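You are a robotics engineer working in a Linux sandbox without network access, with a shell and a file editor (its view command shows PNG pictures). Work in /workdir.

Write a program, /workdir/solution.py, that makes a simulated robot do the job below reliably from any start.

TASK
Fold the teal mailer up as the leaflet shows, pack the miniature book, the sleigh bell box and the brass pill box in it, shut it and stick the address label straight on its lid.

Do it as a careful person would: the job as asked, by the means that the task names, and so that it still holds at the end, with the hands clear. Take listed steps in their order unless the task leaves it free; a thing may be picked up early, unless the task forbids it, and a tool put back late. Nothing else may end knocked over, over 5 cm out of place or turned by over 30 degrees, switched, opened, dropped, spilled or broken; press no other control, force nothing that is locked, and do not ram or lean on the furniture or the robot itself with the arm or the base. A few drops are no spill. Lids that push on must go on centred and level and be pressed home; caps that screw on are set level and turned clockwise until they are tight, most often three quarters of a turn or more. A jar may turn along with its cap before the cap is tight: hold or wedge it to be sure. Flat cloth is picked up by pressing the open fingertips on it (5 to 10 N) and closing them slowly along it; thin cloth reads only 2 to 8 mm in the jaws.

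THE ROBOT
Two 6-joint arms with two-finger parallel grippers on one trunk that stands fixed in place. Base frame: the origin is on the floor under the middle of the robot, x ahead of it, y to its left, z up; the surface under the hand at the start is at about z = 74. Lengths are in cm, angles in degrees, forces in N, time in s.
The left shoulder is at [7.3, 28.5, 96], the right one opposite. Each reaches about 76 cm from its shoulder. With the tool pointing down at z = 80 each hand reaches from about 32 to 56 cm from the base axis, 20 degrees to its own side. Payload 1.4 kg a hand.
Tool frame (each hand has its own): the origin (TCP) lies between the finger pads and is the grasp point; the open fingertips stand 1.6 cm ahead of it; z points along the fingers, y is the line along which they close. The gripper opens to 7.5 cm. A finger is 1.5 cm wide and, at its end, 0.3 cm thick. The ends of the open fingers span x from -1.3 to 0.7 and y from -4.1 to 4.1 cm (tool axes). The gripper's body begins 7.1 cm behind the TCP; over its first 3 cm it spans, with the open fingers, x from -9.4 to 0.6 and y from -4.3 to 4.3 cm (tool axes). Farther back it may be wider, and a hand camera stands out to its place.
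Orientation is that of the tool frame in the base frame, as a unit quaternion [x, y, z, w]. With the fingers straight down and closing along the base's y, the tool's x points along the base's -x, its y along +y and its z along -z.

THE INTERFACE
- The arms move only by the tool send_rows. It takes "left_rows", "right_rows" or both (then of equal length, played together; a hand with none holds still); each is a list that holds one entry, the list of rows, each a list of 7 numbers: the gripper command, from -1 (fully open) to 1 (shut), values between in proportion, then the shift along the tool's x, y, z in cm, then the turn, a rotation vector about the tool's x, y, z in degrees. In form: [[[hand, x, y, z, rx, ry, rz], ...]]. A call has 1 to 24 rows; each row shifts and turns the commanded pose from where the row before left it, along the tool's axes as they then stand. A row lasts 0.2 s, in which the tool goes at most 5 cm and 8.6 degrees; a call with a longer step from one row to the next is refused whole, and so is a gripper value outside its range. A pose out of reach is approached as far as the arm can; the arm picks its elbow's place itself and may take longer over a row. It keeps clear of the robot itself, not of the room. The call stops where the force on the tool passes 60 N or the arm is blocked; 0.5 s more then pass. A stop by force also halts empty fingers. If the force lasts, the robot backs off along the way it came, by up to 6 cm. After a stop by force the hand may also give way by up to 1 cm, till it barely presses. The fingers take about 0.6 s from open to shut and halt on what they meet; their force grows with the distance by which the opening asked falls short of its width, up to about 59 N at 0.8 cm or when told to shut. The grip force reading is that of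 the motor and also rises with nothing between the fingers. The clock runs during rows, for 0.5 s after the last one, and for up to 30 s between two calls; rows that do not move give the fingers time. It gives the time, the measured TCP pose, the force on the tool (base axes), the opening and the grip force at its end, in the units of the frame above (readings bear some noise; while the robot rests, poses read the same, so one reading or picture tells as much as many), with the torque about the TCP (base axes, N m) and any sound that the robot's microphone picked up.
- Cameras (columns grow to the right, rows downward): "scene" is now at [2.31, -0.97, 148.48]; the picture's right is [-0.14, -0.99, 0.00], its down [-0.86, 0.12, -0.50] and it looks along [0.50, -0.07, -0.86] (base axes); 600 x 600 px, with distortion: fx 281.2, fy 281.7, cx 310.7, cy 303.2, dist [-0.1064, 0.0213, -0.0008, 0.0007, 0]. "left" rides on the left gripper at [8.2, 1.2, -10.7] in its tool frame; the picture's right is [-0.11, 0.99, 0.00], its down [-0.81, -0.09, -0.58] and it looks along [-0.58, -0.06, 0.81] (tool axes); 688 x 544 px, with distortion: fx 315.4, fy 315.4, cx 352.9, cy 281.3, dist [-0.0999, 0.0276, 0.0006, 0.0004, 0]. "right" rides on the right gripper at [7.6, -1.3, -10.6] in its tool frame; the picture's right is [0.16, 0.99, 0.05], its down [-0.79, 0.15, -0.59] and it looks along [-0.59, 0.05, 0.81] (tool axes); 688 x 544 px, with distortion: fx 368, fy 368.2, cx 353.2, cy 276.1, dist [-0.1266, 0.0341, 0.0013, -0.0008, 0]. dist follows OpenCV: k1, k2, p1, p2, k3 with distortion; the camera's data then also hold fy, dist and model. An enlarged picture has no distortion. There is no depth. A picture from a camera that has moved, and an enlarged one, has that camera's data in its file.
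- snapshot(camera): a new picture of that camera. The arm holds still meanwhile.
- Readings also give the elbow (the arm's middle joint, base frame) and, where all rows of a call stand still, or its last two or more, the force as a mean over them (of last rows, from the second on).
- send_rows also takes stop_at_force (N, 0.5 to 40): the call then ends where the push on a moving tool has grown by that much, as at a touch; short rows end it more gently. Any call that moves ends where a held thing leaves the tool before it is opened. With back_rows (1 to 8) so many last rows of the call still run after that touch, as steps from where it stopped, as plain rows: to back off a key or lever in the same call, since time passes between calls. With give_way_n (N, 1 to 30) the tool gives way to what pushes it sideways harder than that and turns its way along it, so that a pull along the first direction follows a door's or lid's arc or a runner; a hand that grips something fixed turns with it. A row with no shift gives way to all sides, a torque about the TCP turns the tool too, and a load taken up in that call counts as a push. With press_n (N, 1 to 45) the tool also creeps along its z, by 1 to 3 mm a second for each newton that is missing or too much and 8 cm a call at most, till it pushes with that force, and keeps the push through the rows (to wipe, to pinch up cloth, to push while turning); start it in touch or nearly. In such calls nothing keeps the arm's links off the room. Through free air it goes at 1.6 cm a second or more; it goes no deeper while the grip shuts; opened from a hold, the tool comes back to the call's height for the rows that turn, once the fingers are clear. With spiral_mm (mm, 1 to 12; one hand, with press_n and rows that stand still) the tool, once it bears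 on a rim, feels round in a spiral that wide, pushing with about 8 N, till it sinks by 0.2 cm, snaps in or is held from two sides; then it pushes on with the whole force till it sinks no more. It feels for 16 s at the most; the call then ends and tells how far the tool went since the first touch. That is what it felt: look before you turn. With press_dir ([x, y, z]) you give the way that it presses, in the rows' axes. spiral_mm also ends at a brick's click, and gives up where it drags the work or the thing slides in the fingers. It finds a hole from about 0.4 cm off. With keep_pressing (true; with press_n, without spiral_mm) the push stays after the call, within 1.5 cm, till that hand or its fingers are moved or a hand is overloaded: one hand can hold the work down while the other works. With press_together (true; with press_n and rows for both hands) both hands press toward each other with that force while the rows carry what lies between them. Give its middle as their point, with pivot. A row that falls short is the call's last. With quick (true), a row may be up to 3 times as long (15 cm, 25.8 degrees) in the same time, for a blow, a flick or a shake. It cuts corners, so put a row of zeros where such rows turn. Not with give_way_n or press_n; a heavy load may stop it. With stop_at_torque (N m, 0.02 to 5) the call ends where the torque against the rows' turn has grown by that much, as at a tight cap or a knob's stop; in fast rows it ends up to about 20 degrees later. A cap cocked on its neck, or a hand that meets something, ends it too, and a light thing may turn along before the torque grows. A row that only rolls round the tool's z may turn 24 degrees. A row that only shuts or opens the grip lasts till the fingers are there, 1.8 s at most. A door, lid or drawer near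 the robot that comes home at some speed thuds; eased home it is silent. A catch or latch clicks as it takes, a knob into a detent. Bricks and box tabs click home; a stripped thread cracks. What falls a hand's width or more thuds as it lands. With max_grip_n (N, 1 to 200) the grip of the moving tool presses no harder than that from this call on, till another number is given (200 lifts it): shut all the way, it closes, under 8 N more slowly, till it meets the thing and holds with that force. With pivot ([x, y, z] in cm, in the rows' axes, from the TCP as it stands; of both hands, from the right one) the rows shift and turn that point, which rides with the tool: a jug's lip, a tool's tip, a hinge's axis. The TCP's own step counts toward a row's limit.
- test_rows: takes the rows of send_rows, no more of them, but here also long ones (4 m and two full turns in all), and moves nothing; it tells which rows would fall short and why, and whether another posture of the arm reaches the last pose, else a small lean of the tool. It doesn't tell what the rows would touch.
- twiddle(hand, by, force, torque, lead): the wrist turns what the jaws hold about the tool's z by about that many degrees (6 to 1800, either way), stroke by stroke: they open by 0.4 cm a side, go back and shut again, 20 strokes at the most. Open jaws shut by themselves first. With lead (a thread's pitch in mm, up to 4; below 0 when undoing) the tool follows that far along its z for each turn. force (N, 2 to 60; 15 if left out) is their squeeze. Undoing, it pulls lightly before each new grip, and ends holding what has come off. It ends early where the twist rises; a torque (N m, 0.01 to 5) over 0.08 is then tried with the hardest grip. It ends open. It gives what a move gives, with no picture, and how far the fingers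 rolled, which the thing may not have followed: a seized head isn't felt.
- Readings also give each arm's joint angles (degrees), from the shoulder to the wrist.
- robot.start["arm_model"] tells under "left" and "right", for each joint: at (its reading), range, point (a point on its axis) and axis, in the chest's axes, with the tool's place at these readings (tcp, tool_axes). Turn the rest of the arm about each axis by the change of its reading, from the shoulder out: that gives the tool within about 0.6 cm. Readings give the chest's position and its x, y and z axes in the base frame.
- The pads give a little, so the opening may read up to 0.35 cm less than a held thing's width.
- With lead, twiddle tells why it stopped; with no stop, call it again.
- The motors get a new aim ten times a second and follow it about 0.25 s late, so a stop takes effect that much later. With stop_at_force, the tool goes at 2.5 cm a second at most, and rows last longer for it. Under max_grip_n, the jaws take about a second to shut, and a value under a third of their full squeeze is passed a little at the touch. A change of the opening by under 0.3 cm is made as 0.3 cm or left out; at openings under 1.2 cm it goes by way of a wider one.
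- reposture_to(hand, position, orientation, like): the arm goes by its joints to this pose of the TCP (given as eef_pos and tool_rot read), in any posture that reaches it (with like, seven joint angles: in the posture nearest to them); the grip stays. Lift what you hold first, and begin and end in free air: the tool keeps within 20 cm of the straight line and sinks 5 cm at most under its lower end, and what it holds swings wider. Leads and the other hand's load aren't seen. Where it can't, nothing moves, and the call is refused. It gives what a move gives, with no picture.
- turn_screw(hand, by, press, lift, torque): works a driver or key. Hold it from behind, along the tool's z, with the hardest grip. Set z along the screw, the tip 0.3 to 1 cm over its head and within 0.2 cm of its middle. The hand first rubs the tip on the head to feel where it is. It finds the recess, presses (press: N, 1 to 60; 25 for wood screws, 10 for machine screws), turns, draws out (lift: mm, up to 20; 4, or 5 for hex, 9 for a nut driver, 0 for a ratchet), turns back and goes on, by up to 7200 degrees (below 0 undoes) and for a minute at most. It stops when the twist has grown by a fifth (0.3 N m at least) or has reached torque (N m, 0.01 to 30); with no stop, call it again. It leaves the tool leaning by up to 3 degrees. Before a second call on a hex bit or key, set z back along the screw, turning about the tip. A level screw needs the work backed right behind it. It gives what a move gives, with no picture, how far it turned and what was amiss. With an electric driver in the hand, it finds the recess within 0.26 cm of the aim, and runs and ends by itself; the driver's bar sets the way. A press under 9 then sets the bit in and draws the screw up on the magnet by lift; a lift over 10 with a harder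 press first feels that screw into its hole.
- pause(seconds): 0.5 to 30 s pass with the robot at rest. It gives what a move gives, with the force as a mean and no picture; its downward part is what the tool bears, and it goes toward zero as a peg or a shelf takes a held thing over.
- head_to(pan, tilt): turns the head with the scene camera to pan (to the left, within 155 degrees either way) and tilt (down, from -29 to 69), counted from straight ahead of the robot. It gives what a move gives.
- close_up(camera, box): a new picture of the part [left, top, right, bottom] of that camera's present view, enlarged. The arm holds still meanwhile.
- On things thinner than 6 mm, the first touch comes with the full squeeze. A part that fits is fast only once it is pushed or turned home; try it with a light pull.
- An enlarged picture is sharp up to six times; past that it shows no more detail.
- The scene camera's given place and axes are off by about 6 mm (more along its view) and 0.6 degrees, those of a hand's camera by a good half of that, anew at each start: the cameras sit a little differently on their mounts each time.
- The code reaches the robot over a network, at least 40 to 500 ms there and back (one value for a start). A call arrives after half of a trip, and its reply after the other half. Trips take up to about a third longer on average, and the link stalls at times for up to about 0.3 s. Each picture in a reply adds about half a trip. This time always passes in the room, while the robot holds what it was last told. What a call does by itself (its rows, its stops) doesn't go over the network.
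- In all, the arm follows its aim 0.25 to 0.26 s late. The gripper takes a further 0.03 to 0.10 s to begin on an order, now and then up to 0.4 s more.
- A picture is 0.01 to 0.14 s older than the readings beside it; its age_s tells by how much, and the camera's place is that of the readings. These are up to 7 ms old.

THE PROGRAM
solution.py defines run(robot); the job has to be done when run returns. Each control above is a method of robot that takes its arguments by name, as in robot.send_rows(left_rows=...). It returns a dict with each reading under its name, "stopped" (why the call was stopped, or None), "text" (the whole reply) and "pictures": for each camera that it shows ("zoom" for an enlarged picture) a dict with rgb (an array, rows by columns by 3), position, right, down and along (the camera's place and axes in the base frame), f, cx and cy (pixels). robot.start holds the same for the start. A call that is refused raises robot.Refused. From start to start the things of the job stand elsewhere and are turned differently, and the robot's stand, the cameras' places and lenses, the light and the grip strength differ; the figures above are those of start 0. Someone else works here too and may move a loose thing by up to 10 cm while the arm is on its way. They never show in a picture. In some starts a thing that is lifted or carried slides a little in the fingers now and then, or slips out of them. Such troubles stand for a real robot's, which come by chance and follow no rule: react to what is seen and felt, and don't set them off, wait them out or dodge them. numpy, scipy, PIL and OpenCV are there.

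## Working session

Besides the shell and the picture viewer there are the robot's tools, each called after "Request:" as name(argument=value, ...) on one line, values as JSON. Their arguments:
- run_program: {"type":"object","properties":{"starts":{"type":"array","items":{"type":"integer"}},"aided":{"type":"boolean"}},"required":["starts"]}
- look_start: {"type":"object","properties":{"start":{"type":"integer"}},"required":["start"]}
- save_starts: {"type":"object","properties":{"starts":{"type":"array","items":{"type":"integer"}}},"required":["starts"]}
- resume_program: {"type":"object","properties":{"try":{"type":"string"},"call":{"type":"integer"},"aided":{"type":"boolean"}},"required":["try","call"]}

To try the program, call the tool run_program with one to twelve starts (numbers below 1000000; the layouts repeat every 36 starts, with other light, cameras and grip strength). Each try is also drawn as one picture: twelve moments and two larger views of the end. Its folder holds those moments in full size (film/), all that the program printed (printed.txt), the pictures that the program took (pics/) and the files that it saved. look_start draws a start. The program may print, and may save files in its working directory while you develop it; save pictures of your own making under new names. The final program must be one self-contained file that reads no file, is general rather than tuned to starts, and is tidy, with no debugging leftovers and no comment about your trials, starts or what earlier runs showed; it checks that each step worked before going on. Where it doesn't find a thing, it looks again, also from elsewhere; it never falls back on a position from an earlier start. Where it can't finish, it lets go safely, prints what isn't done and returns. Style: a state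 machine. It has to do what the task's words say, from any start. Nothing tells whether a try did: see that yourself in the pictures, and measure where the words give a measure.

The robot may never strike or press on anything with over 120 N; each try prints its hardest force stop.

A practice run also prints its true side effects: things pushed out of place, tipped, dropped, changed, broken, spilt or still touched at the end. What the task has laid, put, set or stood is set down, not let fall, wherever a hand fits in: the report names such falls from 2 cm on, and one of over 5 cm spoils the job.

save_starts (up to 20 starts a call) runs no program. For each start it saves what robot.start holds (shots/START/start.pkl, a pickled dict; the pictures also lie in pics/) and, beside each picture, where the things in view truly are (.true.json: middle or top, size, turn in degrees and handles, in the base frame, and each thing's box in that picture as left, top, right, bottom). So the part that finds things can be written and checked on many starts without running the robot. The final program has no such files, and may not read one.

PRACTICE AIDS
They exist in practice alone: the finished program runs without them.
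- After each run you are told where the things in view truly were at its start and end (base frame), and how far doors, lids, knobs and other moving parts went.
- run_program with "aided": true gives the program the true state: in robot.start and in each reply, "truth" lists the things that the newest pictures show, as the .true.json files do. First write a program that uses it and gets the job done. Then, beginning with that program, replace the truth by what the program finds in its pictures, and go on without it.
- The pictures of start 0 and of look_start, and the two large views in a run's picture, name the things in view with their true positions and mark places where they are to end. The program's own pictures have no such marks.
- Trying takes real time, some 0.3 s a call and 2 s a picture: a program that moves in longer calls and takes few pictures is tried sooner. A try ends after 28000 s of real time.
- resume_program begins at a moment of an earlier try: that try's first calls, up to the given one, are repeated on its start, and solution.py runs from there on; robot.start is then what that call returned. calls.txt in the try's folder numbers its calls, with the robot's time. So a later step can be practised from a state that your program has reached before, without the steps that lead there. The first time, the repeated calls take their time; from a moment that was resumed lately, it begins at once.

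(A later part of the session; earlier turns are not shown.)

```bash
cd /workdir && cat src/g_fold.py
```

```text
class Folding(Handling):
    """The steps that turn the blank into an open box."""

    def pry_wing(self, thrust):
        """Bends the lid's right wing up by the friction of a fingertip on its edge, easing the thrust as it rises."""
        arm, crease, R = self.rig.right, Crease(("wing", 1), {}, 19.6), turn(Y, 8) @ hand((0, -28), 78)
        spot, angle = fingertip(R, X, 5.5), max(self.mailer.angles["wing", 1], 0)

        def edge(out, up, inward=0.0, down=0.0):
            return self.station(crease.at(0, WING + out, up - CARD), R, 5.5, -inward * X - down * Z, spot)

        def lifted(a, out=0.0, inward=0.0, up=0.0):
            return self.station(hinge + (WING + out) * crease.out(a), R, 5.5, up * crease.out(a + 90) - inward * crease.out(a), spot)

        def fingertip_now():
            return apply(inv(self.mailer.T) @ arm.pose(), spot)

        self.swing({arm: edge(1.0, 4.0)})
        self.work(arm, [edge(0.9, 0.45), edge(0.8, 0, 0, 1)], 3)
        self.work(arm, [edge(-0.2, 0, 2.5, down) for down in (1, 1, 1, 2)], 1.5)
        self.work(arm, [edge(-0.2, 0, thrust - 1, down) for down in (3.5, 3.5, 2, 1)], 3)
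        self.feel('pushed', arm)
        hinge, up = fingertip_now() - WING * crease.out(angle), 0.5
        for _ in range(18):
            self.work(arm, [lifted(angle + 4, 0, np.interp(angle, (14, 26), (thrust, 5.5)), up)] * 2, 3)
            chord = fingertip_now() - hinge
            self.feel(f'up {up:.1f} {angle:.0f}', arm)
            if abs(np.linalg.norm(chord) - WING) > 0.8:
                break
            before, angle = angle, math.degrees(math.atan2(chord[2], chord[0]))
            up += 0.6 * (angle - before < 6)
            if angle > 44:
                break
        self.peek(f'pry {angle:.0f}', arm)
        self.work(arm, [edge(-0.8, 3.0, 1.5), edge(0.7, 3.6), edge(1.0, 6.0)], 4)

    def lift_wing(self):
        """Leaves the lid's right wing raised far enough for the fingers to take hold of it."""
        wing = ("wing", 1)
        self.look({"front": (0, 100), "back": (0, 100), wing: (-10, 110)})
        if self.mailer.angles["back"] < 10 and self.mailer.angles[wing] < 15:
            self.pin(self.rig.left, (-5, 17), hand((-25, -28), 75))
            for thrust in (9.5, 11.0, 12.0, 12.0):
                self.pry_wing(thrust if self.mailer.angles[wing] < 4 else 5.5)
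                self.look({wing: (0, 110)}, arms=[self.rig.right])
                if self.mailer.angles[wing] >= 15:
                    break
            self.withdraw(-1)
        return self.mailer.angles["back"] >= 10 or self.mailer.angles[wing] >= 15

    def swerved(self, point, R):
        """An orientation of the right hand at a point, turned clockwise as far as its joints need."""
        return max((turn(Z, -swerve) @ R for swerve in range(0, 25, 3)),
                   key=lambda R: min(self.rig.right.joints_for(self.station(point, R).pose)[1], 8))

    def on_wing(self, back, depth=2.3, opening=0.0, push=0.0, tip=0.0):
        """The right hand's station on the lid's wing, with the blank tipped up about its front crease."""
        wing, skew = (np.interp(back + tip, (0, 30, 60, 90, 115, 140), row)
                      for row in ((29, 27, 20, 10, -6, -26 - 6 * self.attempt), (-15, -12, -2, 10, 17, 22)))
        places = folded({"back": back, "lid": 3 * push, ("wing", 1): wing + tip / 10})
        point = apply(places["wing", 1], (14.05 - depth, 18.6, CARD / 2))
        R = self.swerved(point, places["wing", 1][:3, :3] @ pointing(turn(Z, skew) @ X, Y))
        tipped = about(-HALF_WIDE * Y, X, tip)
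        return self.station(apply(tipped, point), tipped[:3, :3] @ R, opening, push * (tipped @ places["lid"])[:3, 2])

    def pinch_wing(self, back):
        arm, wing = self.rig.right, ("wing", 1)
        slope = max(np.interp(back, (0, 60), (30, 12)), self.mailer.angles[wing] - 12)
        edge = Crease(wing, self.mailer.angles, 18.1).at(self.mailer.angles[wing], WING, -0.55 - 0.8 * (back > 10))
        wrist = turn(Z, np.interp(back, (20, 90), (-15, 10))) @ X
        R = self.swerved(edge, turn(X, back) @ turn(Y, -slope) @ pointing(wrist, Y))

        def near(depth, opening):
            return self.station(edge + depth * R[:, 2], R, opening, spot=fingertip(R, turn(X, back) @ -Z, opening))

        self.swing({arm: near(-3, 3.0)})
        self.work(arm, [near(-1, 3.0), near(2.2, 3.0)], 3)
        if self.shut(arm, [near(2.2, 1.2), self.on_wing(back)], 18, 2) < 0.1:
            raise Trouble("the fingers miss the lid's wing")

    def release_wing(self, back):
        self.rig.move({self.rig.right: [self.on_wing(back, opening=2.5)] * 4 + [self.on_wing(back, -3, 2.5)]}, 6, max_grip_n=200)

    def crease_front(self):
        """Pins the front wall and tips the rest of the blank up by the wing, which leaves the wall a little raised."""
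        arm = self.rig.right
        if self.mailer.angles["front"] < 14:
            self.pin(self.rig.left, (-3, -7.8), hand((-22, -10), 30), force=22)
            self.pinch_wing(0)
            top = 42 + 4 * self.attempt
            self.work(arm, [self.on_wing(7 * share, push=1.3 * share, tip=tip)
                            for share, tip in ((0.5, 6), (1, 14), (1, 24), (1, 33), (1, top))], 5)
            self.peek('tipped', arm)
            self.rig.wait(3)
            self.work(arm, [self.on_wing(3, tip=30), self.on_wing(0, tip=20)], 5)
            self.withdraw(-1)
            self.rig.move({arm: [self.on_wing(0, tip=tip) for tip in (10, 0)]}, 5)
            self.release_wing(0)
            self.withdraw(1)
            self.look({"front": (0, 60), ("wing", 1): (15, 40)}, 3)
        return self.mailer.angles["front"] >= 12

    def raise_front(self):
        arm, start = self.rig.right, self.mailer.angles["front"]
        crease, R = Crease("front", {}, 2.5), hand((20, -16), 180)

        def on(a, gap=0.0, push=0.0):
            shaft, overlap = max(a, 74), np.interp(a, (70, 130), (2.1, 1.1))
            point = crease.at(a, 6.24) - overlap * crease.out(shaft) - 0.35 * crease.out(shaft + 90) - gap * Y
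            return self.station(np.r_[point[:2], max(point[2], 0.3)], R, 0.0, push * crease.out(max(a + 90, 140)))

        if start <= 68:
            self.pin(self.rig.left, (1, 4.5), hand((-40, -3), 75), force=24)
            self.swing({arm: raised(on(start, 1.5), 4)})
            self.work(arm, [on(start, 1.2), on(start)], 4)
            self.work(arm, [on(a, push=5.5 + 0.5 * self.attempt) for a in np.linspace(start + 3, 141, 11)], 3)
            self.peek('over', arm)
            self.rig.wait(15)
            self.work(arm, [on(a) for a in range(140, 59, -20)] + [backed(on(60), 5)], 6)
            self.withdraw(1, -1)
            self.look({"front": (0, 110)})
        return self.mailer.angles["front"] > 68

    def back_stands(self):
        """Whether the back wall is up, and the lid's wing flat enough to let the side flap by."""
        return self.mailer.angles["back"] > 64 and self.mailer.angles["wing", 1] < 13 + 2 * self.attempt

    def raise_back(self):
        arm, back = self.rig.right, max(self.mailer.angles["back"], 0)
        if self.back_stands():
            return True
        self.pin(self.rig.left, (-4, -1), hand((-25, -22), 85))
        self.pinch_wing(back)
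        self.work(arm, [self.on_wing(max(angle, back), push=2.6) for angle in (8, 20, 30, 45, 60, 78)], 5)
        self.peek(78, arm)
        self.work(arm, [self.on_wing(60, push=1), self.on_wing(max(42, back))], 5)
        self.mailer.angles.update({"back": max(42, back), ("wing", 1): 19})
        self.withdraw(-1)
        self.pin(self.rig.left, (-21.8, -0.6), hand((-17, 0), 0), OPEN, 30)
        self.work(arm, [self.on_wing(max(angle, back), push=2.3) for angle in (55, 70, 85, 100, 115, 128, 139)], 5)
        self.peek(139, arm)
        self.rig.wait(12)
        self.work(arm, [self.on_wing(angle) for angle in (130, 115, 100, 85)], 6)
        self.release_wing(85)
        self.mailer.angles["back"] = 78
        self.withdraw(1, -1)
        self.look({"front": (50, 110), "back": (0, 110), ("wing", 1): (-20, 40)}, 3)
        return self.back_stands()

    def push_ear(self, ear, over):
        """Swings an ear to an angle, holds it there and lets it spring back."""
        (kind, s), arm, start = ear, self.arms[ear[1]], self.mailer.angles[ear]
        front = kind == "front ear"
        crease = Crease(ear, self.mailer.angles, -7.0 if front else 7.0)
        fixtures = Boxes(self.fixtures.values())

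        def leaning(swerve, angle, gap=0.0, force=0.0, beyond=0.0):
            leans = ((40, swerve - 12, 98), (55, -8, 120)) if front else ((35, 5 - swerve, 93), (50, -33, 53))
            R = sided(s, *(np.interp(angle, (0, 160), pair) for pair in zip(*leans)))
            radius = np.interp(angle, (0, 90, 150), (3.5, 3.8, 4.3)) + beyond
            return self.station(crease.at(angle, radius, -0.6 - gap), R, 0.0, force * crease.out(angle + 90))

        def merit(swerve):
            stations = leaning(swerve, start, 1.2), raised(leaning(swerve, start, 1.2, beyond=4), 3)
            return min(2.2, *(arm.room(station.pose, fixtures) for station in stations)) - 0.03 * swerve

        swerve = max(range(0, 16 if front else 36, 5), key=merit)
        on, gap = partial(leaning, swerve), 1.1 + 0.05 * swerve
        self.swing({arm: raised(on(start, gap, beyond=4), 3)})
        self.work(arm, [on(start, gap), on(start)], 6)
        self.work(arm, [on(angle, force=1.6) for angle in np.linspace(start + 12, over, 8)], 4)
        self.peek(f'ear {swerve} {merit(swerve):.1f}', arm)
        self.rig.wait(5)
        self.work(arm, [on(angle) for angle in np.linspace(over - 15, 70, 4)] + [backed(on(70), 7)], 7)

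    def fold_ears(self, s):
        ears = {("front ear", s): 156, ("back ear", s): 162}
        self.look(dict.fromkeys(ears, (-10, 130)))
        loose = [ear for ear in ears if self.mailer.angles[ear] < 84]
        if loose:
            self.slide_box((-7, 7), ROOM_FOR_EARS if s < 0 else flipped(ROOM_FOR_EARS))
            self.pin(self.arms[-s], (-2.5 * s, -1), sided(-s, 0, -25), 5.0)
            for ear in loose:
                self.push_ear(ear, ears[ear] + 3 * self.attempt)
                self.mailer.angles[ear] = 92
            self.withdraw(s, -s)
            self.look({"front": (40, 100), "back": (40, 100), **dict.fromkeys(ears, (0, 130))})
        return all(self.mailer.angles[ear] >= 84 - 2 * self.attempt for ear in ears)

    def behind_flap(self, s, angle, radius=10.3, force=0.0):
        """The shut fingertips' station on a circle about a side flap's lowest crease."""
        crease, R = Crease(("outer", s), {}, -0.3), sided(s, np.interp(angle, (20, 110), (38, 20)), -22)
        return self.station(crease.at(angle, radius), R, 0.0, force * crease.out(angle + 90))

    def look_at_side(self, s):
        self.look({("outer", s): (0, 92), ("top", s): (0, 100), ("inner", s): (0, 110)})

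    def raise_flap(self, s):
        """Tips the box up by its front wall, gets the other hand's fingertips under a side flap and bends that up."""
        arm, holder, on = self.arms[s], self.arms[-s], partial(self.behind_flap, s)
        self.look_at_side(s)
        if self.mailer.angles["outer", s] < 25:
            self.grip_front(-s)
            self.swing({arm: on(20, 16.5)})
            self.rig.move({holder: [self.on_front(-s, tip=4.5)] * 3, arm: [on(15, 15.5), on(3, 14.2), on(4, 12.0)]}, 4)
            self.peek('under', arm)
            self.rig.move({holder: [self.on_front(-s, tip=4.5), self.on_front(-s, down=6.0)],
                           arm: [on(12, 11.0, 0.5), on(25, force=1.5)]}, 3)
            self.work(arm, [on(angle, force=1.5) for angle in (35, 50, 65, 80, 92)], 4)
            self.peek('bent', arm)
            self.work(arm, [on(70), on(45), on(25, 15)], 8)
            self.release_front(-s)
            self.withdraw(s)
            self.look_at_side(s)
        return self.mailer.angles["outer", s] >= 25

    def press_ears(self, s):
        """Stands the front and back walls upright by pressing the fingers' flanks down on the two ears of one side."""
        arm, walls, place = self.arms[s], ("front", "back"), self.mailer.T
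        creases = [*walls, *((wall + " ear", s) for wall in walls)]

        def spots(angles, along):
            places = folded(dict(zip(creases, angles)))
            x, y = np.array([12.42, 11.76]) + along * np.array([2.48, -1.36])
            return [apply(places[ear], (s * x, way * y, CARD / 2)) for ear, way in zip(creases[2:], (-1, 1))]

        def on(angles, force=0.0, lift=0.0, shift=0.0):
            near, far = spots(angles, along)
            R = turn(np.cross(Y, unit(far - near)), math.degrees(1)) @ sided(s, 45, 0, 0)
            return self.station((near + far) / 2 + (shift, 0, lift - 0.025 * force), R, np.linalg.norm(far - near) - 0.25, -force * Z, FLANK)

        start, goal = np.array([self.mailer.angles[name] for name in creases]), np.array([88.0, 88.0, 91.0, 91.0])
        along = next((t for t in np.arange(0.3, 1, 0.02) if np.linalg.norm(np.subtract(*spots(start, t))) < 7.6), 1.0)
        force, shift = 17.0, 0.0
        self.swing({arm: on(start, lift=7)})
        self.rig.move({arm: [on(start, lift=1.0)]})
        self.rig.move({arm: [on(start + share * (goal - start), share * force) for share in np.linspace(0, 1, 9)]}, 2)
        for tolerance in (3, 4, 5, 7):
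            self.peek(f'pressed {force:.0f} {shift:.1f}', arm)
            self.look(dict.fromkeys(walls, (50, 100)), arms=self.arms.values())
            lack = 88 - np.array([self.mailer.angles[wall] for wall in walls])
            if apart(place, self.mailer.T)[0] > 0.8 or np.abs(lack).max() > 15:
                break
            if np.abs(lack).max() < tolerance:
                return
            goal[:2], force = np.minimum(goal[:2] + 0.7 * lack, 95), min(force + 1.2 * lack.mean(), 26)
            shift += (inv(place) @ (on(goal, force).pose - arm.pose()))[0, 3]
            self.rig.move({arm: [on(goal, force, shift=shift)] * 5}, 2)
        raise Trouble("the front and back walls do not stand upright")

    def roll_side(self, s):
        """Stands a side wall up and rolls its inner half over the ears, while the other hand holds the mailer."""
        arm, self.rig.clicks = self.arms[s], 0

        def rolling(angle, lean, gap=9.0):
            top, radius = min(angle - 12, 90), np.interp(angle, (62, 85, 102, 135, 150), (3.6, 2.4, 2.0, 3.0, 4.2))
            roll = Crease(("inner", s), {("outer", s): 89, ("top", s): top}, -0.3)
            push = 13 / (radius + 0.3) * roll.out(angle - top + 90) * [angle < 90, 1, 1] - (gap < 1) * 2.0 * s * X
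            point, R = roll.at(angle - top, radius, -0.15), sided(s, lean, -25)
            opening = min(OPEN, (HALF_LONG + CARD / 2 + gap - s * point[0]) / math.cos(math.radians(lean)))
            return self.station(point, R, opening, push, fingertip(R, -s * X, opening))

        def gathering(angle, force=0.0):
            crease, R = Crease(("outer", s), {}, -0.3), sided(s, np.interp(angle, (40, 89), (45, 18)), -25)
            return self.station(crease.at(angle, 5.0, -0.2), R, OPEN, force * crease.out(angle + 90), fingertip(R, s * X, OPEN))

        def pinching(opening, lean, down=0.0):
            R = sided(s, -lean, -25)
            return self.station((10.1 * s, -0.3, 1.1), R, opening, 0.1 * lean * s * X - down * Z, fingertip(R, s * X, max(opening, 1.1)))

        def palming(lift, opening, force=0.0):
            return self.station((EAR_X * s, -3.3, 6.7 + lift - 0.02 * force), sided(s, 0, -46), opening, -force * Z, PALM)

        start = self.mailer.angles["outer", s]
        if self.mailer.angles["top", s] + self.mailer.angles["inner", s] > 70:
            self.swing({arm: raised(gathering(start - 25), 7)})
            self.work(arm, [gathering(start - 25), gathering(start - 5)], 6)
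            self.work(arm, [gathering(angle, 2.5) for angle in np.linspace(start + 5, 89, 4)], 3)
        else:
            self.swing({arm: self.behind_flap(s, start - 15, 13)})
            self.work(arm, [self.behind_flap(s, angle, force=force) for angle, force in np.linspace((start - 10, 0), (108, 1.2), 6)], 4)
            self.work(arm, [rolling(62, 20)], 1.5)
            self.work(arm, [rolling(75, 24), rolling(85, 27), rolling(85, 27, 0)], 3)
        self.peek('rolling', arm)
        self.work(arm, [rolling(102, 24, 0), rolling(118, 15, 0), rolling(135, 6, 0.1)], 2)
        self.peek('135', arm)
        self.work(arm, [rolling(150, 1, 0.2), *[pinching(3.6, 2, 2.5)] * 3], 2)
        self.peek('low', arm)
        for force in (22, 36, 60):
            self.rig.move({arm: [pinching(0.0, lean, 1) for lean in np.repeat([2, -5, 2], [6, 2, 4])]}, 1, max_grip_n=force)
            self.peek('squeezed', arm)
            if arm.opening < 1.15:
                break
        if not 0.6 < arm.opening < 1.15:
            raise Trouble("a side wall does not roll over")
        self.mailer.angles.update({"front": 89, "back": 90, ("outer", s): 90, ("top", s): 90, ("inner", s): 90,
                                   ("front ear", s): 90, ("back ear", s): 90})
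        self.rig.move({arm: [pinching(1.5, 2)] * 4})
        # The fingers hold the tabs over their slots without clamping the wall, and the palm presses them home.
        for opening in (0.88, 0.95, 0.8, 1.02, 0.7):
            self.rig.move({arm: [palming(0.8, 1.5)] * 3 + [palming(0.8, opening)] * 4}, 2, PALM)
            self.peek(f'leaned {opening}', arm)
            self.rig.move({arm: [palming(0, opening, 27)] * 4}, 2, PALM)
            self.peek(f'palm {apply(inv(self.mailer.T) @ arm.pose(), PALM).round(1)}', arm)
            if self.rig.clicks >= 2:
                break
        self.rig.move({arm: [*[palming(0, 2.5, 3)] * 4, palming(2, 4), palming(8, 4)]}, 5, PALM, max_grip_n=200)
        self.withdraw(s, -s)
        log('clicks', self.rig.clicks)
        if self.rig.clicks < 2:
            self.look_at_side(s)
        angles = self.mailer.angles
        return angles["outer", s] > 82 and angles["top", s] + angles["inner", s] > 170

    def first_side(self):
        self.look({(ear, s): (70, 120) for ear in ("front ear", "back ear") for s in (-1, 1)})
        self.look({"front": (40, 100), "back": (40, 100)})
        self.press_ears(-1)
        return self.roll_side(1)

    def second_side(self):
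        self.pin(self.rig.right, (5.5, -0.5), sided(1, 10, -23))
        return self.roll_side(-1)

    def on_front(self, s, opening=0.0, height=3.4, tip=0.0, down=0.0):
        """A hand's station astride the front wall, with the box tipped toward that hand's side."""
        angle, tipped = min(self.mailer.angles["front"], 90), about(20 * s * X, s * Y, tip)
        R = tipped[:3, :3] @ turn(X, 90 - angle) @ sided(s, 20, 0, 180)
        return self.station(apply(tipped, Crease("front", {}, -1.8 * s).at(angle, height)), R, opening, -down * Z)

    def grip_front(self, s):
        arm = self.arms[s]
        self.swing({arm: self.on_front(s, 4.5, 11)})
        self.rig.move({arm: [self.on_front(s, 4.5)]}, 6)
        if not 0.1 < self.shut(arm, [self.on_front(s)], 22) < 0.8:
            raise Trouble("the fingers miss the front wall")

    def release_front(self, s):
        self.rig.move({self.arms[s]: [self.on_front(s), *[self.on_front(s, 4.0)] * 5, self.on_front(s, 4.0, 11)]}, max_grip_n=200)
        self.withdraw(s)

    def slide_box(self, span, room):
        """Takes the box by its front wall and slides it, facing the robot, to where it has room."""
        goal = self.work_place(40.5, span, room)
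        if not self.lies_at(goal, 1.2):
            self.grip_front(1)
            self.mailer.T = goal
            self.rig.move({self.rig.right: [self.on_front(1)] * 4}, 5)
            self.release_front(1)
            self.look()
        return self.lies_at(goal, 2)
```

```bash
cd /workdir && cat src/i_lid.py src/k_main.py src/f_job.py
```

```text
class Closing(Packing):
    """Folds the lid's wings and tuck flap and shuts the lid with all three inside."""

    def pin_wall(self, s):
        """Holds the box down by the top of a side wall, clear of the lid's wing."""
        if self.arms[s].push[2] >= 0:
            self.pin(self.arms[s], (9.3 * s, -2, HIGH + CARD), sided(s, 35, -19, 61))

    def fold_wing(self, s):
        arm, wing = self.arms[s], ("wing", s)

        def facing(azimuth):
            return turn(Z, -s * azimuth) @ sided(s, 55, 0, 180)

        def gripping(angle, opening=0.0):
            return self.station(crease.at(angle, 2.6), facing(angle), opening)

        def on(angle, gap=0.0, force=0.0):
            return self.station(crease.at(angle, 4.4, -0.5 - gap), facing(np.interp(angle, (50, 160), (20, 70))), 0.0,
                                force * crease.out(angle + 90))

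        self.look({"lid": (-20, 50), wing: (-20, 130)})
        if self.mailer.angles[wing] > 90:
            return True
        crease = Crease(wing, self.mailer.angles, 17.9)
        self.pin_wall(-s)
        if self.mailer.angles[wing] < 40:
            self.swing({arm: backed(gripping(5, 3.0), 7)})
            self.work(arm, [gripping(5, 3.0)], 6)
            if self.shut(arm, [gripping(5)], 30) < 0.1:
                raise Trouble("the fingers miss the lid's wing")
            self.work(arm, [gripping(angle) for angle in range(15, 96, 10)], 5)
            self.work(arm, [gripping(70), gripping(60, 2.5), gripping(60, 2.5), backed(gripping(60, 2.5), 6)], 6)
        else:
            self.swing({arm: backed(on(35, 1), 4)})
        self.work(arm, [backed(on(35, 1), 4), on(35, 1), on(50)], 8)
        self.work(arm, [on(angle, force=np.interp(angle, (60, 160), (0.5, 2.5))) for angle in np.linspace(65, 165, 7)], 4)
        self.peek('over', arm)
        self.rig.wait(3)
        self.work(arm, [on(angle) for angle in (140, 110, 80)] + [backed(on(70), 6)], 7)
        self.mailer.angles[wing] = 95
        self.withdraw(s, -s)
        self.look({"lid": (-20, 50), wing: (0, 130)})
        return self.mailer.angles[wing] > 86

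    def fold_tuck(self):
        arm = self.rig.right

        def gripping(lid, tuck, opening=0.0):
            place = folded({**self.mailer.angles, "lid": lid, "tuck": tuck})["tuck"]
            return self.station(apply(place, (3.0, TUCK_Y + 2.8, CARD / 2)),
                                place[:3, :3] @ pointing(turn(Z, -15) @ Y, -X), opening)

        self.look({"tuck": (-10, 110)})
        lid, tuck = self.mailer.angles["lid"], self.mailer.angles["tuck"] + 10
        if tuck > 50:
            return True
        self.pin_wall(-1)
        self.swing({arm: backed(gripping(lid, tuck, OPEN), 6)})
        self.work(arm, [gripping(lid, tuck, OPEN)], 6)
        if self.shut(arm, [gripping(lid, tuck)], 35) < 0.1:
            raise Trouble("the fingers miss the tuck flap")
        self.work(arm, [gripping(lid - 0.13 * angle, angle) for angle in np.linspace(tuck + 10, 95, 9)], 5)
        self.peek('bent', arm)
        self.rig.wait(2)
        self.work(arm, [gripping(lid - 7, 75), gripping(lid, 55), *[gripping(lid, 55, 3.0)] * 2, backed(gripping(lid, 55, 3.0), 7)], 6)
        self.mailer.angles["tuck"] = 52
        self.withdraw(1)
        self.look({"tuck": (-10, 110)})
        return self.mailer.angles["tuck"] > 35

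    def lower_lid(self):
        arm, crease = self.rig.right, Crease("lid", self.mailer.angles, np.clip(self.mailer.T[1, 3] - 4, -6, 2))

        def on(angle, force=0.0):
            return self.station(crease.at(angle, 9.6, -0.15), sided(1, 28, -8), 0.0, force * crease.out(angle + 90), TIP_CORNER * [1, 0, 1])

        start = self.mailer.angles["lid"] - 8
        self.pin_wall(-1)
        self.swing({arm: raised(on(start), 6)})
        self.work(arm, [on(start)], 6)
        self.work(arm, [on(angle, 2.5) for angle in np.linspace(start + 12, 68, 6)], 3)
        self.peek('lowered', arm)
        self.work(arm, [on(50), on(35), raised(on(30), 6)], 6)
        self.mailer.angles["lid"] = 35
        self.withdraw(1)
        self.look({"lid": (0, 38)})
        return self.mailer.angles["lid"] > 22

    def close_lid(self):
        arm = self.rig.right

        def astride(lid, tuck, force=0.0):
            """One fingertip on the tuck flap, the other just over the lid."""
            places = folded({**self.mailer.angles, "lid": lid, "tuck": tuck})
            rear, front = apply(places["lid"], (-4.5, TUCK_Y - 2.2, -0.3)), apply(places["tuck"], (-4.5, TUCK_Y + 3.6, 0))
            slope = math.degrees(math.atan2(rear[2] - front[2], rear[1] - front[1]))
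            R, opening = turn(X, max(slope, 0)) @ sided(1, 28, 0, 180), np.linalg.norm(rear - front)
            return self.station(front, R, opening, force * places["tuck"][:3, :3] @ (0, 0.4, 1), fingertip(R, -Y, opening))

        def pressing(lid, lean, opening, force):
            R = turn(X, lean) @ sided(1, 28, 0, 180)
            point = apply(folded({**self.mailer.angles, "lid": lid})["lid"], (-4.5, TUCK_Y - 2.2, 0))
            return self.station(point, R, opening, -force * Z, fingertip(R, Y, opening))

        lid, tuck = self.mailer.angles["lid"], self.mailer.angles["tuck"]
        self.pin_wall(-1)
        self.swing({arm: raised(astride(lid, tuck), 5)})
        self.work(arm, [raised(astride(lid, tuck), 1)], 5)
        self.work(arm, [astride(lid, tuck), astride(52, tuck + 5, 1.3)], 3)
        curling = [(53, angle, force) for angle, force in np.linspace((tuck + 15, 2.2), (112, 4), 5)]
        entering = [(55, 113, 3.8), (62, 113, 3.5), (68, 111, 3), (71, 108, 2.5), (72, 108, 2), (74, 106, 1.5), (76, 105, 1)]
        inside = astride(68, 109).pose[2, 3]
        self.steer(arm, [astride(*step) for step in curling + entering], 2, inside)
        if arm.pose()[2, 3] > inside + 1.2 + 0.3 * self.attempt:
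            self.work(arm, [astride(53, 108, 2), astride(48, 65), raised(astride(48, 60), 5)], 3)
            self.mailer.angles.update({"lid": 36, "tuck": 62})
            self.withdraw(1)
            self.look()
            return False
        self.steer(arm, [pressing(74, 42, 4.0, 3), pressing(77, 30, 4.5, 3.5), pressing(82, 15, 5, 4), pressing(90, 8, 5, 5)], 1.5)
        self.work(arm, [pressing(93, 8, 5, 9)], 2)
        self.peek('shut', arm)
        self.rig.wait(3)
        self.work(arm, [raised(pressing(90, 8, 5, 0), 6)], 5)
        self.mailer.angles.update({"lid": 90, "tuck": 90, ("wing", 1): 92, ("wing", -1): 92})
        self.withdraw(-1)
        return self.is_shut()

    def is_shut(self):
        """Sights along the top of the box from its side: no teal may show above the walls."""
        arm = self.rig.right
        self.swing({arm: self.station((13.5, -2, 5), sided(1, 45, 0, 180), OPEN)})
        self.rig.wait()
        picture = self.rig.picture(arm)
        spots = apply(self.mailer.T, block((WING_X,), np.linspace(-4, 0, 9), (HIGH + CARD + 0.9,)))
        teal = sample(teal_of(picture), picture.project(spots)[None])[..., 1] > 0.22
        log('teal above', teal.mean(), truth_text())
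        self.withdraw(1)
        if teal.mean() > 0.3:
            self.mailer.angles["tuck"] = 60
            self.look({"lid": (20, 62)})
        return teal.mean() <= 0.3


# A state's action, which tells whether its check passed, and the state to go back to if not (None: itself).
State = namedtuple("State", "action fallback", defaults=(None,))
ATTEMPTS = 4


class Job(Labelling):
    """The state machine: each state that passes its check leads to the next one."""

    def states(self):
        return {
            "find the blank": State(self.find_blank),
            "survey the table": State(self.survey),
            "calibrate the left arm": State(partial(self.calibrate, -1)),
            "calibrate the right arm": State(partial(self.calibrate, 1)),
            "lay the blank ready": State(self.place_blank),
            "lift the lid's wing": State(self.lift_wing, "lay the blank ready"),
            "crease the front wall": State(self.crease_front, "lay the blank ready"),
            "raise the front wall": State(self.raise_front, "lay the blank ready"),
            "raise the back wall": State(self.raise_back, "lay the blank ready"),
            "fold the right ears in": State(partial(self.fold_ears, 1)),
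            "fold the left ears in": State(partial(self.fold_ears, -1)),
            "make room for the right side": State(partial(self.slide_box, (-3, 10), ROOM_FOR_FLAP)),
            "bend the right side up": State(partial(self.raise_flap, 1), "fold the right ears in"),
            "roll the right side over": State(self.first_side, "make room for the right side"),
            "set the left ears again": State(partial(self.fold_ears, -1)),
            "make room for the left side": State(partial(self.slide_box, (-10, 3), flipped(ROOM_FOR_FLAP))),
            "bend the left side up": State(partial(self.raise_flap, -1), "set the left ears again"),
            "roll the left side over": State(self.second_side, "make room for the left side"),
            "make room for packing": State(partial(self.slide_box, (-7, 4), ROOM_FOR_PACKING + ROOM_FOR_LID)),
            "pack the pill box": State(partial(self.pack, PILL_BOX, 0)),
            "pack the sleigh bell box": State(partial(self.pack, BELL_BOX, -1)),
            "pack the book": State(partial(self.pack, BOOK, 1)),
            "make room for the lid": State(partial(self.slide_box, (-8, 5), ROOM_FOR_LID)),
            "fold the right wing": State(partial(self.fold_wing, 1)),
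            "fold the left wing": State(partial(self.fold_wing, -1)),
            "fold the tuck flap": State(self.fold_tuck),
            "lower the lid": State(self.lower_lid),
            "shut the lid": State(self.close_lid),
            "turn the box to the label": State(self.face_label),
            "peel the label": State(self.peel_label),
            "lay the label on the lid": State(self.lay_label, "peel the label"),
            "press the label down straight": State(self.press_label),
        }

    def let_go(self):
        """Sets down what a hand carries, frees both hands and takes them to rest."""
        for arm in sorted(self.arms.values(), key=lambda arm: -arm.push[2]):
            T, opening = arm.pose(), min(arm.opening + 1.5, OPEN) if 0.02 < arm.opening - arm.grip else None
            if arm.grip == 0 and arm.opening > 3:
                T = pose(p=(self.table + 0.8 - apply(T, TIP)[2]) * Z) @ T
                with suppress(Trouble):
                    self.rig.move({arm: [T]}, 3, stop_at_force=12)
                T = arm.pose()
            with suppress(Trouble):
                if T[2, 3] < self.table + 24:
                    self.rig.move({arm: [T, *[Station(T, opening)] * 3, pose(p=2 * Z - 6 * T[:3, 2]) @ T]}, 4, max_grip_n=200)
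            for _ in range(2):
                with suppress(Trouble, self.rig.robot.Refused):
                    self.rest(arm)
                    break
                with suppress(Trouble):
                    self.rig.move({arm: [pose(p=2 * Z - 8 * arm.side * Y) @ arm.pose()]}, 5, stop_at_force=15)

    def run(self, name=None, stop=None):
        states = self.states()
        names, failures = list(states), dict.fromkeys(states, 0)
        name = name or names[0]
        while name and name != stop:
            self.attempt = failures[name]
            log('STATE', name, self.attempt or '')
            try:
                passed = states[name].action()
            except (Trouble, self.rig.robot.Refused) as trouble:
                log('TROUBLE', [f'{f.name}:{f.lineno}' for f in traceback.extract_tb(trouble.__traceback__)][1:], trouble)
                print(f"Trouble trying to {name}: {trouble}")
                self.let_go()
                passed = False
            failures[name] += not passed
            if failures[name] >= ATTEMPTS:
                self.let_go()
                print("Not done: " + ", ".join(names[names.index(name):][:1]))
                return
            name = [*names, None][names.index(name) + 1] if passed else states[name].fallback or name
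            self.checkpoint(name)


def hand(lean=(0, 0), heading=0.0):
    """Fingers down with the gripper's bulge toward the heading, the top leaning by degrees toward (x, y)."""
    return turn([-lean[1], lean[0], 0], 1.0) @ turn(Z, heading) @ DOWN


def tip_at(point, R, spot=TIP):
    """The tool pose that puts a spot of the hand at a point."""
    return pose(R, point - R @ spot)


def polar(size, degrees):
    return size * np.array([math.cos(math.radians(degrees)), math.sin(math.radians(degrees))])


def backed(station, distance):
    """A station drawn back along the fingers."""
    return Station(station.pose @ pose(p=-distance * Z), station.opening)


def raised(station, height):
    return Station(pose(p=height * Z) @ station.pose, station.opening)


TABLE = block((-200, 200), (-200, 200), (-10, 0))
# Where a hand looks at the blank from: shift from its middle, lean and heading, as for the right hand.
VIEWS = (((0, 0, 14), (-10, -5), 20), ((-6, -6, 10), (0, 0), -20), ((-9, -10, 8), (-20, -20), -50),
         ((6, -10, 7), (-5, 10), 0), ((12, 0, 12), (-25, -10), 30), ((3, 7, 6), (-10, -25), 60),
         ((-5, 6, 10), (10, -20), 95), ((-12, 0, 6), (-25, 0), 120), ((-6, -8, 6), (15, -10), 80),
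         ((-10, -3, 7), (0, -35), 10))


class Bench:
    """What the robot knows of its work, and the moves and looks that all steps share."""

    def __init__(self, robot):
        self.rig = Rig(robot)
        self.arms = self.rig.arms
        self.scene = self.mailer = self.label = None
        self.table, self.fixtures, self.attempt = 74.0, {}, 0

    def obstacles(self, arm=None, place=None):
        """The table, the mailer at its own or another place, what stands around and, for an arm, the other hand."""
        boxes = [(pose(p=self.table * Z), TABLE), *self.fixtures.values()]
        if self.mailer:
            place = self.mailer.T if place is None else place
            boxes += zip((place @ T for T in folded(self.mailer.angles).values()), OUTLINES)
        if arm:
            other = self.arms[-arm.side]
            boxes += [(other.aim, block((-10, 1.5), (-5.5, 5.5), (-21, -4))),
                      (other.aim, other.camera_at + block((-8, 3), (-3, 3), (-3, 3)))]
        return Boxes(boxes)

    def swing(self, goals, speed=18.0):
        """Brings hands to their stations or plain poses through free air."""
        ways = {}
        for arm, goal in goals.items():
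            T, grip, _ = goal if isinstance(goal, Station) else Station(goal)
            grip = arm.grip if grip is None else grip
            end, spare = arm.joints_for(arm.within_reach(T))
            if spare < 0.5:
                raise Trouble(f"the {arm.name} hand cannot reach its station (joints {end.round()})")
            ways[arm] = [Station(arm.at(q), grip, np.zeros(3)) for q in arm.way(end, grip, self.obstacles(arm), speed)]
        rows = max(map(len, ways.values()))
        self.rig.follow({arm: way + way[-1:] * (rows - len(way)) for arm, way in ways.items()})

    def rest(self, *arms):
        """Takes hands up and aside, out of the head's view."""
        self.swing({arm: pose(hand((-15, 10 * arm.side)), (28, -47 * arm.side, 103)) for arm in arms})
        for arm in arms:
            if arm.adrift:
                log('anchor', arm.name, arm.reading[:3, 3])
                self.rig.anchor(arm)
                log('anchored', arm.reading[:3, 3])

    def overview(self):
        """An enlarged picture of the mailer from the head."""
        pixels = self.scene.project(np.vstack([*map(apply, self.mailer.places(), OUTLINES)]))
        middle, half = (pixels.min(0) + pixels.max(0)) / 2, np.ptp(pixels, axis=0).max() / 2 + 18
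        return self.rig.picture(box=np.clip([*middle - half, *middle + half], 0, len(self.scene.rgb)))

    def look(self, ranges=(), slide=1.5, arms=()):
        """Measures the mailer's place and angles anew; ranges bound the creases that may have moved."""
        T, angles, results = self.mailer.T, self.mailer.angles, []
        for lost in (False, True):
            self.mailer.T, self.mailer.angles = T, dict(angles)
            if lost:
                search_mailer(self.mailer, self.rig.picture(), 16, range(-48, 49, 8))
            pictures = [self.overview(), *map(self.rig.picture, arms)]
            expected, matched = track_mailer(self.mailer, pictures, slide, dict(ranges))
            log('tipshift', *[self.mailer.T[:3, :3].T @ (apply(p.T @ inv(p.arm.mount()), TIP) - apply(p.arm.pose(), TIP)) for p in pictures[1:]]) if arms else 0
            log('LOOK', self.mailer.T[:2, 3].round(1), round(rotvec(self.mailer.T)[2], 1), fmt({k: self.mailer.angles[k] for k in ranges}, -1), f'{matched.sum()}/{expected.sum():.0f}', *[f'{nm(n)}:{b}/{a:.0f}' for n, a, b in zip(NAMES, expected, matched) if n in ranges and b < .5 * a], '| true', truth_text())
            results.append((matched.sum() - 0.2 * expected.sum(), self.mailer.T, self.mailer.angles))
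            if matched.sum() >= 0.45 * expected.sum():
                return
        merit, self.mailer.T, self.mailer.angles = max(results, key=lambda result: result[0])
        if merit < 0:
            self.mailer.T, self.mailer.angles = T, angles
            raise Trouble("the mailer is lost from sight")

    def turn_head(self, pan, tilt):
        self.rig.take(self.rig.robot.head_to(pan=pan, tilt=tilt))
        self.scene = self.rig.picture()

    def find_blank(self):
        """Finds the flat blank, and by its known shape the table's height and the head camera's aim."""
        self.rest(*self.arms.values())
        self.turn_head(*((0, 62), (20, 55), (-20, 55))[self.attempt % 3])
        mailer = Mailer(pose(p=(42, 0, self.table)))
        if search_mailer(mailer, self.scene, 32, range(0, 360, 8)) < 0.45:
            return False
        self.mailer = mailer
        view = self.overview()
        given = view.T
        expected, matched, _ = fit_mailer(mailer, [view], 3.0, {}, [(1.5, 0.7)], (2.5, 1.5, 0.8, 0.4, 0.2))
        shift = pose(p=given[:3, 3] - view.T[:3, 3])
        mailer.T = shift @ mailer.T
        log('blank', mailer.T[:3, 3], rotvec(mailer.T)[2], matched.sum(), expected.sum(), truth_text())
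        if matched.sum() < 0.4 * expected.sum():
            return False
        self.table, self.rig.scene_mount = mailer.T[2, 3], inv(given) @ shift @ view.T
        return True

    def find_label(self, picture):
        """Finds the label on its feeder in a picture from the head."""
        rough, _ = match_label(picture, pose(p=(42, 28, self.table + FEEDER_HIGH)), 36, 0.4, range(-180, 1, 10))
        self.label, match = match_label(picture, rough, 2, 0.2, range(0, 360, 3))
        self.fixtures["feeder"] = self.label, np.vstack([FEEDER, LABEL])
        log('label', self.label[:3, 3], rotvec(self.label)[2], match, true_of('address label'))
        return match > 0.33

    def survey(self):
        """Finds what stands around the blank: the label's feeder, the tray and the open carton."""
        if self.attempt:
            self.turn_head(*((12, 58), (-12, 58), (0, 52))[self.attempt % 3])
            self.look()
        self.scene = picture = self.rig.picture()
        tops = [find_thing(picture, thing, pose(p=(42, -30, self.table + 2)), 34, 0.25) for thing in THINGS]
        middles = [found[0][:2, 3] for found in tops if found]
        if len(middles) < 2:
            return False
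        self.fixtures["tray"] = find_tray(picture, pose(p=(*np.mean(middles, 0), self.table)))
        T, match = find_carton(picture, pose(p=(64, 34, self.table)))
        if match > 0.25:
            self.fixtures["carton"] = T, CARTON
        log({k: (T[:2, 3].round(1), round(rotvec(T)[2])) for k, (T, _) in self.fixtures.items()}, match, true_of('order tray'))
        return self.find_label(picture)

    def sight(self, arm, slack=1.5, reaches=()):
        """Refines an arm's calibration by its camera's view of the mailer, whose angles may be off by some degrees."""
        self.rig.wait()
        picture = self.rig.picture(arm)
        expected, matched, spread = fit_mailer(self.mailer, [picture], 0.0, dict.fromkeys(NAMES[1:], slack),
                                               [(2.0, 5.0)], (*reaches, 0.8, 0.4, 0.2, 0.2))
        log(arm.name, int(expected.sum()), matched.sum(), 'miss', picture.T[:3, 3] - (arm.pose() @ arm.mount())[:3, 3]); before = apply(arm.pose(), TIP)
        if matched.sum() > max(80, 0.4 * expected.sum()):
            arm.sightings.append((arm.kinematics.solve(arm.reading)[0], arm.play(), picture.T, spread[-6:, -6:]))
            arm.calibrate()
            arm.aim = arm.pose()
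        log('sight', arm.name, int(expected.sum()), matched.sum(), apply(picture.T @ inv(arm.mount()), TIP) - before, apply(arm.pose(), TIP) - before) if slack else 0
        return picture

    def calibrate(self, s):
        """Looks at the blank from many poses with one hand and fits that arm's errors."""
        arm, pictures, place = self.arms[s], [], self.mailer.T
        arm.sightings, arm.errors, arm.camera_at = [], 0 * arm.errors, arm.given_mount[:3, 3]
        arm.aim, obstacles = arm.pose(), self.obstacles()
        for shift, lean, heading in VIEWS:
            middle = apply(place, (0, 5, 0)) + np.multiply(shift, (1, s, 1))
            views = [arm.within_reach(pose(hand(np.multiply(lean, (1, s)), s * heading * share), middle + extra), TIP, 6, 50)
                     for extra in (0, 4 * X, 5 * Z, 9 * X, 5 * (X + Z + s * Y), 14 * X) for share in (1, 0.6)]
            with suppress(Trouble):
                self.swing({arm: Station(max(views, key=lambda T: min(arm.room(T, obstacles), 3)), OPEN)})
            pictures.append(self.sight(arm, 0.0, (4.0, 3.0, 2.0) * (len(arm.sightings) < 2) + (1.5,)))
        for _ in range(3):
            arm.camera_at = sight_fingertips(arm, pictures)
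            arm.calibrate()
        log(len(arm.sightings), 'camera', arm.camera_at - arm.given_mount[:3, 3], 'zeros', arm.errors[:6].round(1))
        self.rest(arm)
        self.look()
        return len(arm.sightings) >= 6 and apart(place, self.mailer.T)[0] < 0.4
```

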